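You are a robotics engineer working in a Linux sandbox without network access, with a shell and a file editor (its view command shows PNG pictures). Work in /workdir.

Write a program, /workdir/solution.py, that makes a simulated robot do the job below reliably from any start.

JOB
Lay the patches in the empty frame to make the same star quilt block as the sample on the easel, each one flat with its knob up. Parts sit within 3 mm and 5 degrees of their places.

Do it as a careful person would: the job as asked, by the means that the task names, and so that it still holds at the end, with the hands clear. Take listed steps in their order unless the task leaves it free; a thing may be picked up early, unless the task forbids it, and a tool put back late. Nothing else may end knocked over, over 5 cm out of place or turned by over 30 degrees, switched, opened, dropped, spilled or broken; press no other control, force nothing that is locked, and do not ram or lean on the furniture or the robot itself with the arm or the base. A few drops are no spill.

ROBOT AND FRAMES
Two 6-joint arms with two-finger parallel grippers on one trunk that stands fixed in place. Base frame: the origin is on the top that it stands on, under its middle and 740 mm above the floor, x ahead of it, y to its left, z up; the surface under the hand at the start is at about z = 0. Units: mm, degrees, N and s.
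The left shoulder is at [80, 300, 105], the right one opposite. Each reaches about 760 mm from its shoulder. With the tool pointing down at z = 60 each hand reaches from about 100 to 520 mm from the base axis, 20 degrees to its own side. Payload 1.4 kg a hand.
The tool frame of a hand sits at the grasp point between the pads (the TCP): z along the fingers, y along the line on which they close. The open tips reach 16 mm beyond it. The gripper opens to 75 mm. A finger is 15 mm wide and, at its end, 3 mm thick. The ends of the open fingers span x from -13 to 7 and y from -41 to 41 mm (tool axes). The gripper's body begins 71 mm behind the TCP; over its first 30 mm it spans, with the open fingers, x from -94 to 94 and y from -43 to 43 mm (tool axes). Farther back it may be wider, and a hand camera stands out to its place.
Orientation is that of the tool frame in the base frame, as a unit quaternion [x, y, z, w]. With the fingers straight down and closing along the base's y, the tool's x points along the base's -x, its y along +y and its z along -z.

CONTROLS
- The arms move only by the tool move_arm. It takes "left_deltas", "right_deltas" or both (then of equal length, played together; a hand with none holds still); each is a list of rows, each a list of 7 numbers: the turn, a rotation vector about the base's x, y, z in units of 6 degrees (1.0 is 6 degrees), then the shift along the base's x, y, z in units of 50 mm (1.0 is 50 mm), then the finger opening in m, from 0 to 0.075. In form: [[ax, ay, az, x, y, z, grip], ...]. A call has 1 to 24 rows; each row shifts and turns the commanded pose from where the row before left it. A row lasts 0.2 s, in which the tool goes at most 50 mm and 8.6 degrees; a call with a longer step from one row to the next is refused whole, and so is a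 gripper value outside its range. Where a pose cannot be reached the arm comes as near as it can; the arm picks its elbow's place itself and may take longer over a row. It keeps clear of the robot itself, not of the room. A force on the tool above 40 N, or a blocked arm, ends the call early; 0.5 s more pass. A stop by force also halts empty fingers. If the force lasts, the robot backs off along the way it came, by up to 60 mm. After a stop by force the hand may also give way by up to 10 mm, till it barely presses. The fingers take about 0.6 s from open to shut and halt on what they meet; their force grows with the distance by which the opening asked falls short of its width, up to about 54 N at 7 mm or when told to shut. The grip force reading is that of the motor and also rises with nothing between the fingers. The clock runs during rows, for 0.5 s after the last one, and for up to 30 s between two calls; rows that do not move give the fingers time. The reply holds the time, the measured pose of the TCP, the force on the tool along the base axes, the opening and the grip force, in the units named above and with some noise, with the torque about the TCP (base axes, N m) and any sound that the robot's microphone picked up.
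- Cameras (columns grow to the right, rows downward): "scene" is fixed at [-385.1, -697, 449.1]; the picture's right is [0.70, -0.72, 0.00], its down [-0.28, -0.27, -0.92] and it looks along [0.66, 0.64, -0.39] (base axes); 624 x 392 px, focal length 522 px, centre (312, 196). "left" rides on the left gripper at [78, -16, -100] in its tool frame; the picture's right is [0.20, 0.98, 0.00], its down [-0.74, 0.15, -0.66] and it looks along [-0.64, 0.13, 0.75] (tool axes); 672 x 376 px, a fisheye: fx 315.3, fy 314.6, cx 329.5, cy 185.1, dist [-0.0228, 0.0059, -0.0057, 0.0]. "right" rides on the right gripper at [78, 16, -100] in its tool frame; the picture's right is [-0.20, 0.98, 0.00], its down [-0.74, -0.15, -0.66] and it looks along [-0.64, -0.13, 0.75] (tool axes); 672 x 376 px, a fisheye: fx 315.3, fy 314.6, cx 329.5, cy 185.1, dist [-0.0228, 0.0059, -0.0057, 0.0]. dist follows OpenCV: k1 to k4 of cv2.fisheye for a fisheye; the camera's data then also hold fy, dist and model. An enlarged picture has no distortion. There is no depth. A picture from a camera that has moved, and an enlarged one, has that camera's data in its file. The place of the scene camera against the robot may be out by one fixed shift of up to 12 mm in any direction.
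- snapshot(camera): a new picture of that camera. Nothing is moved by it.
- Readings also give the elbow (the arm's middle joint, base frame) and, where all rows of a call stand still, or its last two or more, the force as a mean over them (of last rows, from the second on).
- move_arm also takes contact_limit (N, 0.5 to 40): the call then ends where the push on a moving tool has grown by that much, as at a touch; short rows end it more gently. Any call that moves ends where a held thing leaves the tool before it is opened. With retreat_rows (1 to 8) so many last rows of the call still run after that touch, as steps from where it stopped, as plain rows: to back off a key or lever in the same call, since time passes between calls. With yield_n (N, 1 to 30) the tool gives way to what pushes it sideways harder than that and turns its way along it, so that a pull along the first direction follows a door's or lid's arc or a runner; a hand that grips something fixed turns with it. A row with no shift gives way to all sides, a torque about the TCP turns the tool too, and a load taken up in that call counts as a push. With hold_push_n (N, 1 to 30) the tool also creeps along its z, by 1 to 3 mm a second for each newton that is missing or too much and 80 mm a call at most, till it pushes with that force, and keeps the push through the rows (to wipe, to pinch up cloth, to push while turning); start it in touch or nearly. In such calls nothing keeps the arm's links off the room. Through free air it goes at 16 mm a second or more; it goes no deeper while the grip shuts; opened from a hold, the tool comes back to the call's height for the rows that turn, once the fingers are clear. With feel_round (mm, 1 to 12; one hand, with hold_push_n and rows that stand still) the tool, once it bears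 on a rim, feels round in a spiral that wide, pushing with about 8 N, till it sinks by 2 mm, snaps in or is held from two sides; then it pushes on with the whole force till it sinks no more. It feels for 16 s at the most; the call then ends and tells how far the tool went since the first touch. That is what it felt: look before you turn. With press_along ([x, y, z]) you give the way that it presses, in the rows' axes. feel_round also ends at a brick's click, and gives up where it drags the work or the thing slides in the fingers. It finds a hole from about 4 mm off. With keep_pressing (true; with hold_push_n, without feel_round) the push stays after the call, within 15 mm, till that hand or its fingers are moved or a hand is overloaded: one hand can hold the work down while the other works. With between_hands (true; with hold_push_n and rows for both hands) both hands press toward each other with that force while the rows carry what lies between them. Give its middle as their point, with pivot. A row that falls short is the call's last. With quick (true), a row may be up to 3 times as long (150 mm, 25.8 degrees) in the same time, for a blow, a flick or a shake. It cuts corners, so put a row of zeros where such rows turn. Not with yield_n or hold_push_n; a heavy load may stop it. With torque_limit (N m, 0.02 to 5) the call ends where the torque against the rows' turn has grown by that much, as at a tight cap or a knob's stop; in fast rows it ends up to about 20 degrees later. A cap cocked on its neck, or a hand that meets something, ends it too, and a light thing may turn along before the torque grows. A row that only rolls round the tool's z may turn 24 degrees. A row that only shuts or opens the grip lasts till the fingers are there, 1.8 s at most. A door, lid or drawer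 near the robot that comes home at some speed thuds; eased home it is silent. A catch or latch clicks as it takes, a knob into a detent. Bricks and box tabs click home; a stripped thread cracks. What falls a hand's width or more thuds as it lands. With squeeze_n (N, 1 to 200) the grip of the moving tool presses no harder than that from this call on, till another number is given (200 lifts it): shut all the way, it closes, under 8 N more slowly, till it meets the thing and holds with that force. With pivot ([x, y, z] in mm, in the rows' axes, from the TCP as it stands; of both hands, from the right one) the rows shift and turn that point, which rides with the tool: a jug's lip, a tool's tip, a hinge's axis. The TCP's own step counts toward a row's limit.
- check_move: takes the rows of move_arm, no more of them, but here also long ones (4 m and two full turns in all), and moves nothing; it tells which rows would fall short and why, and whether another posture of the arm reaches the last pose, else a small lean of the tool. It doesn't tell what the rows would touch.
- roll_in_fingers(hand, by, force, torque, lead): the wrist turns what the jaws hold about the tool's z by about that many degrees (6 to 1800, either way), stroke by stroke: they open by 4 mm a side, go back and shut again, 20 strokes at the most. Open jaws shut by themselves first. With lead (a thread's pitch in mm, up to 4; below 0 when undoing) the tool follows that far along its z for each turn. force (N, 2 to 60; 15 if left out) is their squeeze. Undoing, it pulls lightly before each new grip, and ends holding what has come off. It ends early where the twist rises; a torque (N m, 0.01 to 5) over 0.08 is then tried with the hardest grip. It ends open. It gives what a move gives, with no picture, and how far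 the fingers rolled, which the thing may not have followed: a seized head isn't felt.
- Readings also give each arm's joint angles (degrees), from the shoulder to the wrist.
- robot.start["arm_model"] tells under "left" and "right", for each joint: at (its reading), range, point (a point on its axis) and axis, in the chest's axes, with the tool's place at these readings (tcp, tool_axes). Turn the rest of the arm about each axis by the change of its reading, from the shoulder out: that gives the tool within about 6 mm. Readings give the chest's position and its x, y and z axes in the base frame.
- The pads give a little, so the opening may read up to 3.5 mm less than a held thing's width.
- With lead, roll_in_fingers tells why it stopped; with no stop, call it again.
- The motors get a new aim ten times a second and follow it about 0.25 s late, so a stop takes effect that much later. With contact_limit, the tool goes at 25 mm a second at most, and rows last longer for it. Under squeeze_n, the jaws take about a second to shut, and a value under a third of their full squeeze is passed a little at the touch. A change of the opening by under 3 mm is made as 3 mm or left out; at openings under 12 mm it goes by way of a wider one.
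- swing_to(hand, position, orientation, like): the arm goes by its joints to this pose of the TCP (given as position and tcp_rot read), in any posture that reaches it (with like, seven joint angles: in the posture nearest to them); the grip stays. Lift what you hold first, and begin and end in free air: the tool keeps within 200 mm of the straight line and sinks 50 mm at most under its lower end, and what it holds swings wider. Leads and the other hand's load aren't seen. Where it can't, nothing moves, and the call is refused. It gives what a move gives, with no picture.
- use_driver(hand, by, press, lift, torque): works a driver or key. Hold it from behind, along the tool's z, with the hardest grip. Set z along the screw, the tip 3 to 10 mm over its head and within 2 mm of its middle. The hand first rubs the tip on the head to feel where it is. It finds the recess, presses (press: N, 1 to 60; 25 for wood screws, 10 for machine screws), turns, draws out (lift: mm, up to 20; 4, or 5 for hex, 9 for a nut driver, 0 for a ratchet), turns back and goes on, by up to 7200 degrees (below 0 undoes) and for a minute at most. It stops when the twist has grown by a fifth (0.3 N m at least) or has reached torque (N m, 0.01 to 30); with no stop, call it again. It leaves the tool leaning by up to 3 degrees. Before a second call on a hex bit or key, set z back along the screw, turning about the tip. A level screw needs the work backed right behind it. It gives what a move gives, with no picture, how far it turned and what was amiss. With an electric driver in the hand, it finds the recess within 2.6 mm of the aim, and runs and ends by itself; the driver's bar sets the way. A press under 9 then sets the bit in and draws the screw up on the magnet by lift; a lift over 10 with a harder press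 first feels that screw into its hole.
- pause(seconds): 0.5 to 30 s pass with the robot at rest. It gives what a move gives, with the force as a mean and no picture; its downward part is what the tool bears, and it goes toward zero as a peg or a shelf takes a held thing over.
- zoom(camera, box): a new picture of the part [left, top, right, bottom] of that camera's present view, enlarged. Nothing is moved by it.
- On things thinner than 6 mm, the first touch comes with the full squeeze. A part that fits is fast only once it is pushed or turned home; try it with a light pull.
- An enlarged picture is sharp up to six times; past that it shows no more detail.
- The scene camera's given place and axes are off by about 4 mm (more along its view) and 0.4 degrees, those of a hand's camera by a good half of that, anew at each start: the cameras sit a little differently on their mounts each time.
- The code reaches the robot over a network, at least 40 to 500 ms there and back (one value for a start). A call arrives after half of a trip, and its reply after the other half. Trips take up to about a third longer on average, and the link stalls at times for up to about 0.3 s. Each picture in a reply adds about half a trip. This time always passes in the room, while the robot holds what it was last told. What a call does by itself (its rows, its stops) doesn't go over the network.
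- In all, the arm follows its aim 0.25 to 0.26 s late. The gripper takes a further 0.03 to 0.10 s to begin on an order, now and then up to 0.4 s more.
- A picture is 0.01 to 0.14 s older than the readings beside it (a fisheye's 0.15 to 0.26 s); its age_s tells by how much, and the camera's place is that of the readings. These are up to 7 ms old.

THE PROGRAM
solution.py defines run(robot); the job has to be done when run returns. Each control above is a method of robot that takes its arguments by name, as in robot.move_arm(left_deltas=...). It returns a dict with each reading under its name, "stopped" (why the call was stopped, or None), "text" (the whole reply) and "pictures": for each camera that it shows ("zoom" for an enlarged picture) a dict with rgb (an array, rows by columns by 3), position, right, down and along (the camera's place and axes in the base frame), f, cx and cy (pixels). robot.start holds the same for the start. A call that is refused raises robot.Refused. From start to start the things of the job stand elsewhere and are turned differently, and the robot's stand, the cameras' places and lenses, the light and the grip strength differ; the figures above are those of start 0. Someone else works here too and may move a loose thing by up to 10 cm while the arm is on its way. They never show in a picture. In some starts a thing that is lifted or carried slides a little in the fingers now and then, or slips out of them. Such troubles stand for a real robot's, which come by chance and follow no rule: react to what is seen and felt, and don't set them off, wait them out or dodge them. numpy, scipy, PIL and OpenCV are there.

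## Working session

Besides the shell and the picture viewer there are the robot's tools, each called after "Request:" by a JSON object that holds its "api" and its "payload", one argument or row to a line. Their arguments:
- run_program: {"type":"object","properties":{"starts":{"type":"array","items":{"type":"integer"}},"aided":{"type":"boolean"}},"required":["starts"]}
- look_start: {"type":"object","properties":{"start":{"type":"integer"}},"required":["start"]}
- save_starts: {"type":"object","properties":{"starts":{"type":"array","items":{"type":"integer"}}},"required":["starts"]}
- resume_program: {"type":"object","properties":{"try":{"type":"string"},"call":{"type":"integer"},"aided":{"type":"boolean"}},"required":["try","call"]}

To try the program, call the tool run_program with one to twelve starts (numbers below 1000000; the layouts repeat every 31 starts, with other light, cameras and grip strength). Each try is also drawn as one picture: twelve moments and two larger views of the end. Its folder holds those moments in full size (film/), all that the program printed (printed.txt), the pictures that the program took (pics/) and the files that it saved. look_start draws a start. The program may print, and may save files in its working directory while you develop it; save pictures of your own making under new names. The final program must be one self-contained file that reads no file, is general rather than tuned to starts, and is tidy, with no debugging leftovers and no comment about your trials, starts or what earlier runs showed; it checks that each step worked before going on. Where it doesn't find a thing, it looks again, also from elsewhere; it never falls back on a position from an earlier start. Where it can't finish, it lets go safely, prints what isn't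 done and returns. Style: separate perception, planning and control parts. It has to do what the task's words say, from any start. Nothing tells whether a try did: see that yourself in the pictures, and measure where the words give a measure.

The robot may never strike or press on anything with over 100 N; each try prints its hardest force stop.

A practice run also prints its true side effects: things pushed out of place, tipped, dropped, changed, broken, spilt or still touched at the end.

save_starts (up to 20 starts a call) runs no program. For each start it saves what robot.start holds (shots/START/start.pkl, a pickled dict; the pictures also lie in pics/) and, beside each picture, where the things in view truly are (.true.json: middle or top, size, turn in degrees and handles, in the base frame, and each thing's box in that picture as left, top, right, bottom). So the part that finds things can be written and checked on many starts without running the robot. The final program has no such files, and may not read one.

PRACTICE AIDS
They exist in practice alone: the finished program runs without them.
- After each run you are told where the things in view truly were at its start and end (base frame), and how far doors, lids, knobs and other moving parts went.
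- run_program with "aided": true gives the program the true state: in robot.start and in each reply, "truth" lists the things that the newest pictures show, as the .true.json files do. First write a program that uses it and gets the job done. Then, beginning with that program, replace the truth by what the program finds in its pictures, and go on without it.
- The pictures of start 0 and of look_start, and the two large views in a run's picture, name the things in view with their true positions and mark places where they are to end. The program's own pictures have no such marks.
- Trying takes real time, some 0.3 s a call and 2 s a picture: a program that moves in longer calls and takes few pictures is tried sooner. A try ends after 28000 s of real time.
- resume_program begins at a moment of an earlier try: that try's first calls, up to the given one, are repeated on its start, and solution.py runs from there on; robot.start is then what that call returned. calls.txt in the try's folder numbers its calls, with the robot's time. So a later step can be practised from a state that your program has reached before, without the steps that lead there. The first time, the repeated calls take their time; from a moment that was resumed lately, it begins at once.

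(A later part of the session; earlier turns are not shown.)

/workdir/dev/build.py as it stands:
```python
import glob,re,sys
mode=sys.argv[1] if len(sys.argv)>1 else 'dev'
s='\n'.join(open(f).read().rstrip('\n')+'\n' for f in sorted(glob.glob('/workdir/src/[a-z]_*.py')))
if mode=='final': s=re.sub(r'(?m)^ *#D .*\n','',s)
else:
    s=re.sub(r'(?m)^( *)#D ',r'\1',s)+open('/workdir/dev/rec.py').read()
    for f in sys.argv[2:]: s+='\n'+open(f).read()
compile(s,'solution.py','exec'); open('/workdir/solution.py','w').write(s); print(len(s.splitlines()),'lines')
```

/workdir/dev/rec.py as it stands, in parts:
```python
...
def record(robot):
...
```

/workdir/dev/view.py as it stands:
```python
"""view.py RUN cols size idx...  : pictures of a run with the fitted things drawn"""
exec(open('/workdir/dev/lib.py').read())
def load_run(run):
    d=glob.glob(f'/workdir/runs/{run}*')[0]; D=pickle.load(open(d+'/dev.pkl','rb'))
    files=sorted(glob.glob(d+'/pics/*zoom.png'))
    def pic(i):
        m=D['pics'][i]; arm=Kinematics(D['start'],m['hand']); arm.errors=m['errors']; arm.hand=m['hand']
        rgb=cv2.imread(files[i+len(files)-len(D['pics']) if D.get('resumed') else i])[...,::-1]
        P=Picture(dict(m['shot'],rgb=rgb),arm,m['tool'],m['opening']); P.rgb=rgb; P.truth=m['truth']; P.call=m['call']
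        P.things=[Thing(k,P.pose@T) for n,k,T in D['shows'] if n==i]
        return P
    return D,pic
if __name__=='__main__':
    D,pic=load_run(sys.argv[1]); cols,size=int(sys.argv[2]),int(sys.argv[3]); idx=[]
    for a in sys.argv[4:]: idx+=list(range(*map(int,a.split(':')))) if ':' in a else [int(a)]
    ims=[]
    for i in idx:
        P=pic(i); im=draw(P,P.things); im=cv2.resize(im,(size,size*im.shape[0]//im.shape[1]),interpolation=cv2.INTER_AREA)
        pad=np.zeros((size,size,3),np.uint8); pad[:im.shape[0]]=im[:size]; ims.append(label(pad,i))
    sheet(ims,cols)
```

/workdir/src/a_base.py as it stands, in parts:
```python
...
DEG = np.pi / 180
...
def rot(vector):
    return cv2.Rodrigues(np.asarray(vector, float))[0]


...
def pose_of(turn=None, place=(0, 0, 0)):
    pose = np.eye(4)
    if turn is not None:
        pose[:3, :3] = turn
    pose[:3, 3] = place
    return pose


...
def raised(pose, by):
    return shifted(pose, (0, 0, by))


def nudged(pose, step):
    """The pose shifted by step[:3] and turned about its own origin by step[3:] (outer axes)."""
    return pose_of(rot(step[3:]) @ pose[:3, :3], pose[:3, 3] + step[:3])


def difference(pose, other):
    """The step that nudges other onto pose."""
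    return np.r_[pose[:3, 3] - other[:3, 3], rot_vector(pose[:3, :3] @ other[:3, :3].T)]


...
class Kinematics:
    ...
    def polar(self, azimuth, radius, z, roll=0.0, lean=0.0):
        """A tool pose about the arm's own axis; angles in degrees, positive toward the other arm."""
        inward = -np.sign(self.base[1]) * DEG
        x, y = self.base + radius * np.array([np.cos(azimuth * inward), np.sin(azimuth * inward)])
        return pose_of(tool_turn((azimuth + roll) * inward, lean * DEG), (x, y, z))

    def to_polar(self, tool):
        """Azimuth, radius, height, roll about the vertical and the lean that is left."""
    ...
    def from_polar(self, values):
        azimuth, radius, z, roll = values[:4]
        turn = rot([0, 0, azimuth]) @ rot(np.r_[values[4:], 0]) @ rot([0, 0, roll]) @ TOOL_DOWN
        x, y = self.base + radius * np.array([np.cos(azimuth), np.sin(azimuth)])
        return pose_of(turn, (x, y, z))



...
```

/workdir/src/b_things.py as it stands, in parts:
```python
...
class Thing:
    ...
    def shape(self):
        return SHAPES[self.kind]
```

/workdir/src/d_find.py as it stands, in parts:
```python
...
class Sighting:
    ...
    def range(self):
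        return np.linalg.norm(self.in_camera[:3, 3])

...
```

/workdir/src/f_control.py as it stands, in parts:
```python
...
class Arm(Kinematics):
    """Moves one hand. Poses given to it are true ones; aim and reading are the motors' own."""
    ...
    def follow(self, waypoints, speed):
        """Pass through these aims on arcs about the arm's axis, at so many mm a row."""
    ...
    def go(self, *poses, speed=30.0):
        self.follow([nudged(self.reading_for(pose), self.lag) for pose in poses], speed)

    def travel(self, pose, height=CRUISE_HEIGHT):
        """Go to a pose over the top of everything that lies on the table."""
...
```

```bash
cd /workdir && grep -E 'creep|hop|frame|RES' runs/015_start13/notes.txt | sed -n '5,120p' | cut -d']' -f2- | cut -c1-100
```

```text
   creep [ 0.9 -0.4  1.6  0.1] [ 0.  -4.5  0.5 -0.2 -0.4 -3.2]
   creep [ 0.9 -0.6  1.3  0.1] [ 0.4 -1.  -1.5  3.2  0.2 -3.5]
   creep [-0.2  0.2  1.3 -0.3] [ 0.2 -0.1  0.   0.7  0.2 -0.9]
   creep [-0.4 -0.   1.3 -0.2] [-0.3  0.9  1.4 -1.7  0.2  0.3]
   creep [ 0.2  0.1  0.3 -0. ] [-0.4 -0.   3.6 -3.7 -0.7  0.6]
 frame ([-1.9 -1.4  1.5 -0.4  0.5  0. ] 0.97 0.48)
   creep [0.1 0.8 0.9 0. ] [-0.4 -0.   3.6 -3.7 -0.7  0.6]
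   creep [0.5 0.4 0.6 0.1] [ 0.5  1.8  2.5 -2.8 -0.5  1. ]
   creep [ 0.5  0.2 -0.3  0.1] [ 1.2  1.1  3.1 -2.8 -0.5  1.1]
   creep [ 0.3  0.1 -0.1  0.1] [ 1.9  0.3  3.8 -2.6 -0.5  0.9]
 frame ([-1.3 -1.3  1.7 -0.5  0.5  0. ] 0.96 0.48)
 RES creep [1.2 0. ] 5 [-0.1 -0.8  0.6 -0. ] 3 [-0.6 -0.3  1.9 -0. ]
 frame ([-1.4 -1.6  1.4 -0.5  0.5  0.1] 0.98 0.47)
 RES    then down [ 0.  -0.8  0. ]
   hop [-0.9  0.8  0.4] [ 2.  -2.9 -3.3  5.1 -0.   1. ]
   hop [-0.9 -0.6 -0. ] [  0.7   1.6 -10.   10.6   0.4   0.2]
   hop [-0.9  0.2 -0. ] [ 0.  -0.1 -7.9  7.   0.  -0.1]
   hop [ 1.7 -1.3  0.1] [-0.5 -0.9 -5.1  8.5 -1.2 -1.3]
   hop [-1.3  2.  -0.1] [ 0.6 -2.2 -4.3  3.2 -1.1  0.2]
   hop [ 1.1 -1.8 -0. ] [-0.2 -1.5 -4.4  7.5 -0.5 -0. ]
 frame ([-1.9 -2.2  1.4 -0.5  0.5 -0. ] 0.98 0.47)
   hop [-1.1 -0.2  0.2] [ 0.1 -4.9  0.5  1.1 -1.1 -0.4]
   hop [-2.1 -0.9 -0. ] [-2.6 -2.3 -4.5  3.6 -1.1 -2.9]
   hop [ 0.5 -0.  -0. ] [-2.4  1.6 -9.2  8.5 -1.4 -2.6]
   hop [0.6 0.8 0.1] [-0.8 -0.5 -6.   5.8 -1.6 -1.9]
   hop [-0.4  0.9 -0. ] [ 0.1  0.5 -8.4  6.2 -0.9 -0.8]
   hop [ 1.5 -0.6 -0. ] [ 0.4 -0.4 -6.   7.3 -1.4 -0.4]
 frame ([-1.5 -1.6  1.3 -0.4  0.5  0.1] 0.96 0.47)
 RES hop [-0.9  0.8] 5 [ 1.1  0.2  0.  -0.2] 5 [ 0.  -1.1 -0.1 -0.3]
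   creep [ 0.3 -3.   1.6  0.2] [ 0.7 -3.1 -2.4  2.3 -1.1 -1.1]
   creep [ 1.2 -1.8  1.3  0.2] [-0.2 -2.6  0.4  3.2 -1.4 -3.7]
   creep [-0.8  0.1  1.4 -0.3] [-1.1 -0.9  0.6  1.2 -1.4 -1.7]
   creep [-0.5  0.3  1.1  0.1] [-0.9  0.1  1.6 -1.6 -0.7 -2. ]
   creep [ 0.5 -0.5  0.9  0.1] [-1.1  1.8  1.3 -0.5 -1.2 -2.8]
   creep [-1.1  0.5 -2.   0.1] [-1.6  0.2 -1.4  0.6 -1.6 -3.9]
   creep [ 0.7 -0.   0.6 -0.2] [-1.5  1.7 -1.9  2.1 -2.1 -2. ]
   creep [ 0.7 -0.5  0.4 -0.2] [-1.1  0.1  1.5  0.9 -1.2  0.4]
   creep [ 0.2 -0.1 -0.2 -0.1] [-0.8 -1.9  4.3 -0.9 -0.5  1.4]
 frame ([-2.3 -2.4  1.7 -0.5  0.6 -0.1] 1.00 0.48)
   creep [-0.8 -0.9 -0.  -0.3] [-0.8 -1.9  4.3 -0.9 -0.5  1.4]
   creep [-0.7  1.1 -1.   0.1] [-0.6 -0.1 -0.9  1.8 -1.4  0.7]
   creep [-0.2  0.5  0.3  0.1] [ 0.   3.1 -5.2  4.5 -1.2  0.4]
   creep [ 0.1 -1.1  1.  -0. ] [-0.7  2.5 -1.8  1.7 -1.2 -0.6]
   creep [-0.1 -0.3 -0.   0.1] [-0.9  2.2 -1.3  1.5 -1.2 -1.8]
 frame ([-2.1 -2.2  1.8 -0.4  0.6 -0. ] 0.98 0.48)
 RES creep [ 0.3 -3. ] 8 [0.8 0.9 1.5 0.3] 4 [-0.2  0.1  1.5 -0.2]
 frame ([-1.8 -2.3  1.5 -0.4  0.6 -0. ] 0.99 0.48)
 RES    then down [ 0.5 -0.7 -0.1]
   hop [ 1.8  2.4 -0.7] [-0.6 -0.4 -9.1  8.8 -1.6 -1.4]
   hop [ 1.6 -0.2 -0.2] [ 0.4 -8.9  3.1  0.7 -1.3  1.7]
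   hop [-0.5  0.4  0.3] [ 1.2 -4.4 -3.   4.7 -0.2 -0.1]
   hop [ 0.7 -1.  -0.1] [ 0.5 -2.4 -5.5  9.3 -0.5 -0.3]
   hop [-0.8  0.8  0. ] [ 0.9 -4.5 -3.1  4.9 -0.2 -0.2]
   hop [-2.   0.8 -0.1] [-0.1 -1.3 -8.6  5.6 -0.4 -0.2]
 frame ([-2.1 -2.3  1.4 -0.5  0.6 -0. ] 1.00 0.47)
   hop [ 1.8 -0.8  0.1] [ 0.7 -6.3 -0.6  2.6 -0.4  0.3]
   hop [-0.3  0.  -0.1] [ 0.4 -5.8 -1.3  2.7 -0.4  0.6]
 frame ([-1.8 -2.   1.3 -0.4  0.5  0. ] 0.98 0.47)
 RES hop [1.8 2.4] 5 [-1.8  0.8 -0.1 -0.1] 1 [-0.  -0.6 -0.1 -0. ]
   creep [-1.2 -0.2  1.6  0.4] [ 0.4 -5.8 -1.3  2.7 -0.4  0.6]
   creep [-0.3  0.2  1.5  0.1] [ 1.3 -2.5 -3.2  2.9  1.4  0.4]
   creep [-0.3  0.1  1.5  0.1] [ 1.3 -1.  -2.2  0.4  1.4 -0.7]
   creep [ 0.8 -1.   1.1  0.1] [ 0.4  0.7 -1.8  1.8  0.2 -2.7]
   creep [-1.2  0.6 -2.1 -0.1] [ 0.2  0.1 -6.   4.1  0.7 -1.8]
   creep [-0.3 -0.1  1.4 -0.2] [-0.3  2.3 -6.2  3.7  0.9  0.1]
   creep [-0.1  0.1  1.4  0.1] [-0.3  1.7 -2.2 -1.4  0.7 -1. ]
   creep [ 1.6 -0.5  0.8  0.1] [ 0.5  2.9 -1.8  1.1  0.4 -1.4]
   creep [-0.6  0.2 -2.4  0.1] [ 0.1 -0.  -2.9  2.   0.  -2.9]
   creep [-0.1  0.2 -0.6  0.1] [ 0.4  0.4 -4.9  3.6  0.  -3.7]
 frame ([-2.2 -2.3  1.5 -0.5  0.6 -0.1] 1.00 0.48)
   creep [-0.4 -0.2 -0.2  0. ] [ 0.4  0.4 -4.9  3.6  0.  -3.7]
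   creep [ 0.1  0.2  2.  -0.3] [-0.1  1.3 -2.3  0.1  0.  -1.5]
   creep [ 0.2 -0.7  0.9 -0.1] [-0.3  1.   0.3 -1.6  0.9 -1. ]
   creep [ 1.  -0.1  0.6  0. ] [ 0.2  0.1  3.3 -2.8  0.2 -0.9]
   creep [-0.1 -0.1 -1.4 -0.1] [ 0.2 -1.4  2.3 -1.2  0.9 -0.2]
   creep [-0.6 -0.1 -1.2 -0.1] [-0.9 -1.8  0.3  0.5  0.  -0.6]
   creep [-1.   0.3 -0.8 -0.1] [-1.1 -1.  -3.1  2.2  0.7 -0. ]
   creep [0.5 0.1 1.8 0. ] [-0.7  1.8 -3.2  1.9  0.2 -0.1]
   creep [ 0.8 -0.3  1.7  0.1] [-0.4  2.5 -0.1 -0.2  0.4 -0.2]
   creep [ 0.4  0.1 -1.3  0. ] [0.5 0.3 0.3 0.7 1.1 0.2]
   creep [ 0.   0.1 -0.9  0. ] [ 0.6 -1.7  1.3  0.1  0.9 -0.1]
 frame ([-1.9 -2.2  1.5 -0.4  0.6 -0. ] 0.99 0.48)
 RES creep [-1.2 -0.2] 9 [ 0.4  0.2  1.7 -0. ] 10 [ 0.1 -0.5  2.7  0. ]
 frame ([-2.  -2.3  1.  -0.4  0.6 -0. ] 0.99 0.48)
 RES    then down [ 0.5 -0.8 -0.1]
   hop [ 1.  -0.6  0.2] [ 0.2 -3.6 -4.9  5.8 -0.2 -0.5]
   hop [-0.4 -0.3  0.1] [-0.  -3.9 -4.3  4.7  0.5 -1.7]
   hop [ 1.5 -0.7 -0.1] [-0.1 -4.9 -2.8  6.7  0.  -0.8]
   hop [-1.5  0.5 -0.2] [-1.1 -3.5 -4.9  5.9 -0.2  0.6]
   hop [0.6 0.5 0.2] [-0.  -0.8 -9.2  9.9 -0.7 -0.6]
   hop [ 1.4 -0.2  0.2] [ 1.1 -3.6 -5.4  8.9 -0.7 -1.7]
 frame ([-1.6 -2.   1.4 -0.4  0.5  0.1] 0.98 0.48)
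   hop [-0.2  1.   0. ] [ 1.9 -4.6 -3.4  5.4 -0.2  0.3]
   hop [-1.3  0.1 -0.1] [ 0.4 -2.9 -5.9  5.6 -1.1 -0.3]
   hop [ 0.4 -1.1 -0.1] [-0.4 -1.7 -7.2  8.9 -0.7 -0.2]
   hop [-0.4  0.3 -0.1] [-0.2 -3.5 -5.2  6.1 -0.2  0.9]
   hop [-0.3  0.6  0.3] [  0.1  -0.3 -10.    8.6  -0.9  -1.1]
   hop [-0.2  0.  -0.1] [ -0.4   1.  -11.8  10.1  -1.6  -0.8]
 frame ([-1.7 -2.   1.3 -0.5  0.5  0. ] 0.98 0.48)
 RES hop [ 1.  -0.6] 5 [ 0.2 -1.  -0.1 -0. ] 5 [-0.  -0.2 -0.2 -0.1]
   creep [-0.8  2.9  1.7 -0.3] [ -0.4   1.  -11.8  10.1  -1.6  -0.8]
   creep [-0.7  2.1  1.2 -0.1] [ 1.3 -0.7 -7.1  1.3 -1.5  1.5]
   creep [-0.1  0.8  1.3 -0.1] [ 1.9 -0.7 -4.3 -3.2 -1.7  2.8]
   creep [ 2.1 -1.3  1.1 -0. ] [ 2.2  0.3 -2.7 -0.2 -1.8  3.6]
   creep [ 1.4 -2.4 -0.   0.1] [ 1.3 -3.2  3.2 -0.2 -0.7  2. ]
   creep [-0.2 -0.1 -0.8  0.1] [ 0.6 -4.   2.8  0.4 -1.6  0.6]
 frame ([-1.8 -1.7  1.4 -0.4  0.6  0. ] 0.99 0.48)
   creep [-0.6  0.3 -0.9  0.1] [ 0.6 -4.   2.8  0.4 -1.6  0.6]
   creep [-0.4  0.7 -0.4  0.3] [ 1.3 -2.  -1.4  2.6 -1.6 -1.4]
   creep [-0.8 -0.   1.6 -0.1] [ 0.2 -0.6 -0.1 -0.8 -2.5 -1.8]
   creep [ 0.3 -0.7  1.2 -0.1] [-0.3  0.2  1.6 -1.7 -2.3 -1.5]
   creep [ 0.9 -0.9  1.3 -0.1] [-0.8 -1.5  7.6 -5.  -3.  -1.3]
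   creep [-0.8  0.6 -2.7  0. ] [ 0.2  0.3 -1.9  3.1 -0.5 -0.7]
   creep [-0.6  0.1 -1.   0. ] [-0.1  1.4 -6.   6.1 -0.5 -1.4]
   creep [ 0.2 -0.4  1.2 -0.1] [-0.7  1.8 -3.6  4.3 -1.2 -1.3]
   creep [ 0.6 -0.5  1.1  0. ] [-0.3  1.1  0.   2.  -0.3 -1.4]
```

```bash
cd /workdir && cat > dev/x_app.py <<'EOF'
def run(robot):
    robot = record(robot)
    arm = Arm(robot, 'right'); arm.grip = 20.0
    rng = np.random.default_rng(2); out = []
    def leadin(pose, drop, side, speed):
        v = arm.to_polar(pose); a = v.copy(); a[2] += drop
        if side:
            a[0] += 0.9 * DEG; a[3] += 1.2 * DEG
            b = v.copy(); b[2] += drop * 0.6
            arm.go(arm.from_polar(a), speed=8.0) if False else None
            way = [arm.from_polar(a), arm.from_polar(b), pose]
        else: way = [arm.from_polar(a), pose]
        arm.go(*way, speed=speed)
    for post in ((20, 200, 75, 30), (10, 300, 75, -60), (40, 380, 75, 80), (20, 430, 70, 0)):
        arm.travel(arm.polar(*post))
        for k in range(4):
            for style in ((7, 0, 4.0), (15, 0, 4.0), (15, 1, 4.0), (15, 1, 8.0), (15, 1, 2.0)):
                pose = nudged(arm.polar(*post), np.r_[rng.normal(size=3) * 8, 0, 0, rng.normal() * .1])
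                arm.go(raised(pose, 15)); res = []
                R = rot([0, 0, -arm.to_polar(pose)[0]])
                def m(p):
                    d = difference(p @ pose_of(place=(0, 0, 22)), arm.reading @ pose_of(place=(0, 0, 22))); return np.r_[R @ d[:3], d[5] / DEG]
                for it in range(3):
                    leadin(pose, *style); res.append(m(pose))
                    if it < 2: arm.lag = arm.lag + 0.8 * difference(pose, arm.reading)
                arm.follow([raised(arm.aim, -12)], style[2]); res.append(m(raised(pose, -12)))
                out.append((post, style, res))
    pickle.dump(out, open('app.pkl', 'wb'))
EOF
python3 dev/build.py dev dev/x_app.py
```

```text
1688 lines
```

Request:
{"api": "run_program", "payload": {
  "starts": [14,13],
  "aided": false
}}

```text
start 14: the program ran to its end; ended at 848 s after 405 calls; force stops 0; side effects: none; picture: runs/016_start14/film.png
truly, at the start (base frame, mm): centre patch middle [538.0, -59.0, 11.0], turned -170.0 degrees; blue point patch middle [320.0, -511.0, 11.0], turned 160.0 degrees; blue point patch middle [164.0, -356.0, 11.0], turned -58.0 degrees; green point patch middle [207.0, -633.0, 11.0], turned 154.0 degrees; green point patch middle [381.0, -392.0, 11.0], turned 167.0 degrees; large triangle patch middle [319.0, 244.0, 11.0], turned 92.0 degrees; large triangle patch middle [221.0, -492.0, 11.0], turned -27.0 degrees; large triangle patch middle [493.0, -529.0, 11.0], turned 175.0 degrees; large triangle patch middle [468.0, -324.0, 11.0], turned -73.0 degrees; corner patch middle [288.0, -352.0, 11.0], turned -79.0 degrees; corner patch middle [291.0, -3.0, 11.0], turned 138.0 degrees; corner patch middle [388.0, 55.0, 11.0], turned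 -165.0 degrees; corner patch middle [553.0, -458.0, 11.0], turned 16.0 degrees; thread spool middle [460.0, 330.0, 25.0], turned -90.0 degrees; ribbon reel middle [290.0, 350.0, 14.0], turned -90.0 degrees; empty frame middle [310.0, -200.0, 7.0], turned -90.0 degrees
truly, at the end (base frame, mm): centre patch middle [538.0, -59.0, 11.0], turned -170.0 degrees; blue point patch middle [320.0, -511.0, 11.0], turned 160.0 degrees; blue point patch middle [164.0, -356.0, 11.0], turned -58.0 degrees; green point patch middle [207.0, -633.0, 11.0], turned 154.0 degrees; green point patch middle [381.0, -392.0, 11.0], turned 167.0 degrees; large triangle patch middle [319.0, 244.0, 11.0], turned 92.0 degrees; large triangle patch middle [221.0, -492.0, 11.0], turned -27.0 degrees; large triangle patch middle [493.0, -529.0, 11.0], turned 175.0 degrees; large triangle patch middle [468.0, -324.0, 11.0], turned -73.0 degrees; corner patch middle [288.0, -352.0, 11.0], turned -79.0 degrees; corner patch middle [291.0, -3.0, 11.0], turned 138.0 degrees; corner patch middle [388.0, 55.0, 11.0], turned -165.0 degrees; corner patch middle [553.0, -458.0, 11.0], turned 16.0 degrees; thread spool middle [460.0, 330.0, 25.0], turned -90.0 degrees; ribbon reel middle [290.0, 350.0, 14.0], turned -90.0 degrees; empty frame middle [310.0, -200.0, 7.0], turned -90.0 degrees

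start 13: the program ran to its end; ended at 966 s after 405 calls; force stops 0; side effects: none; picture: runs/016_start13/film.png
truly, at the start (base frame, mm): centre patch middle [457.0, 190.0, 11.0], turned -153.0 degrees; blue point patch middle [357.0, 340.0, 11.0], turned 50.0 degrees; blue point patch middle [272.0, -385.0, 11.0], turned 179.0 degrees; blue point patch middle [258.0, -153.0, 11.0], turned -28.0 degrees; green point patch middle [354.0, -355.0, 11.0], turned 164.0 degrees; green point patch middle [223.0, 429.0, 11.0], turned -118.0 degrees; green point patch middle [447.0, 315.0, 11.0], turned -127.0 degrees; green point patch middle [548.0, -287.0, 11.0], turned -86.0 degrees; large triangle patch middle [536.0, 357.0, 11.0], turned -85.0 degrees; large triangle patch middle [420.0, -244.0, 11.0], turned 150.0 degrees; large triangle patch middle [526.0, -374.0, 11.0], turned 11.0 degrees; large triangle patch middle [474.0, -61.0, 11.0], turned 82.0 degrees; corner patch middle [403.0, -156.0, 11.0], turned -83.0 degrees; corner patch middle [254.0, 188.0, 11.0], turned -149.0 degrees; corner patch middle [406.0, 430.0, 11.0], turned 179.0 degrees; corner patch middle [143.0, -159.0, 11.0], turned 108.0 degrees
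truly, at the end (base frame, mm): centre patch middle [457.0, 190.0, 11.0], turned -153.0 degrees; blue point patch middle [357.0, 340.0, 11.0], turned 50.0 degrees; blue point patch middle [272.0, -385.0, 11.0], turned 179.0 degrees; green point patch middle [354.0, -355.0, 11.0], turned 164.0 degrees; green point patch middle [223.0, 429.0, 11.0], turned -118.0 degrees; green point patch middle [447.0, 315.0, 11.0], turned -127.0 degrees; green point patch middle [548.0, -287.0, 11.0], turned -86.0 degrees; large triangle patch middle [536.0, 357.0, 11.0], turned -85.0 degrees; large triangle patch middle [420.0, -244.0, 11.0], turned 150.0 degrees; large triangle patch middle [526.0, -374.0, 11.0], turned 11.0 degrees; large triangle patch middle [474.0, -61.0, 11.0], turned 82.0 degrees; corner patch middle [403.0, -156.0, 11.0], turned -83.0 degrees; corner patch middle [254.0, 188.0, 11.0], turned -149.0 degrees; corner patch middle [406.0, 430.0, 11.0], turned 179.0 degrees; corner patch middle [143.0, -159.0, 11.0], turned 108.0 degrees; sample block middle [657.0, -50.0, 119.0], turned -98.0 degrees
```

```bash
cd /workdir; cat > dev/an3.py <<'EOF'
import pickle,glob,sys,numpy as np
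np.set_printoptions(precision=2,suppress=True,linewidth=200)
for f in sorted(glob.glob(f'runs/{sys.argv[1]}*/app.pkl')):
    O=pickle.load(open(f,'rb')); print(f)
    for st in dict.fromkeys(o[1] for o in O):
        R=np.array([o[2] for o in O if o[1]==st]); rms=lambda a:np.sqrt((a**2).mean(0))
        print(st,*[rms(R[:,i]) for i in range(R.shape[1])],'last-prev',rms(R[:,-1]-R[:,-2]))
    for po in dict.fromkeys(o[0] for o in O):
        R=np.array([o[2] for o in O if o[0]==po and o[1][0]>10]); d=R[:,-1]-R[:,-2]; print(po,'descent mean',d.mean(0),'sd',d.std(0))
EOF
python3 dev/an3.py 016
```

```text
runs/016_start13/app.pkl
(7, 0, 4.0) [0.96 0.84 1.56 0.24] [1.05 0.74 1.08 0.14] [0.7  0.44 1.02 0.16] [0.97 0.45 2.09 0.17] last-prev [0.83 0.63 1.49 0.07]
(15, 0, 4.0) [0.96 1.11 1.16 0.28] [1.13 0.53 1.39 0.11] [1.08 0.68 1.03 0.13] [0.93 0.59 1.4  0.11] last-prev [1.04 0.51 1.87 0.07]
(15, 1, 4.0) [0.63 0.98 1.36 0.24] [0.79 0.74 1.57 0.18] [0.82 0.63 1.08 0.13] [1.1  0.49 1.33 0.15] last-prev [0.82 0.54 1.35 0.09]
(15, 1, 8.0) [1.   1.01 1.66 0.14] [1.03 0.62 1.03 0.19] [1.06 0.71 0.92 0.11] [1.26 0.54 1.3  0.15] last-prev [1.06 0.56 1.16 0.1 ]
(15, 1, 2.0) [1.   0.69 1.29 0.16] [0.77 0.54 1.02 0.16] [0.67 0.77 0.61 0.14] [0.99 0.68 1.72 0.17] last-prev [1.23 0.52 1.41 0.11]
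(20, 200, 75, 30) descent mean [-0.26  0.04  0.16  0.05] sd [1.1  0.42 0.63 0.07]
(10, 300, 75, -60) descent mean [-0.67  0.07 -0.7   0.03] sd [0.69 0.51 0.85 0.08]
(40, 380, 75, 80) descent mean [ 0.13 -0.07 -0.18  0.03] sd [0.75 0.41 1.1  0.08]
(20, 430, 70, 0) descent mean [-0.29  0.18  0.7   0.05] sd [1.24 0.7  2.3  0.09]
runs/016_start14/app.pkl
(7, 0, 4.0) [2.52 0.72 1.44 0.27] [1.12 0.49 0.92 0.15] [1.1  0.32 0.95 0.16] [1.71 0.48 0.9  0.16] last-prev [2.14 0.4  1.3  0.08]
(15, 0, 4.0) [1.59 0.62 0.91 0.22] [1.16 0.43 0.92 0.11] [1.51 0.38 0.68 0.1 ] [2.34 0.53 1.19 0.12] last-prev [1.   0.43 1.07 0.08]
(15, 1, 4.0) [1.7  1.01 0.79 0.25] [1.11 0.31 0.9  0.18] [0.61 0.43 0.93 0.2 ] [0.63 0.41 0.67 0.14] last-prev [1.09 0.34 1.37 0.1 ]
(15, 1, 8.0) [1.95 0.64 1.08 0.18] [1.02 0.54 0.88 0.14] [1.91 0.42 0.8  0.14] [1.02 0.51 1.79 0.14] last-prev [2.75 0.34 1.51 0.12]
(15, 1, 2.0) [2.11 0.49 1.21 0.15] [0.97 0.37 0.62 0.12] [0.63 0.47 0.78 0.18] [1.86 0.39 1.46 0.18] last-prev [2.27 0.32 1.07 0.1 ]
(20, 200, 75, 30) descent mean [0.09 0.01 0.13 0.07] sd [0.27 0.19 0.51 0.12]
(10, 300, 75, -60) descent mean [-0.04  0.15 -0.24  0.06] sd [0.42 0.35 0.58 0.08]
(40, 380, 75, 80) descent mean [-0.18  0.   -0.34  0.05] sd [0.48 0.33 0.65 0.06]
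(20, 430, 70, 0) descent mean [ 2.64 -0.1   1.54 -0.01] sd [2.71 0.46 1.69 0.08]
```

```bash
cd /workdir && python3 dev/view.py 014_start14 3 660 121 129 145 166 202 218
```

```text
(no output)
```

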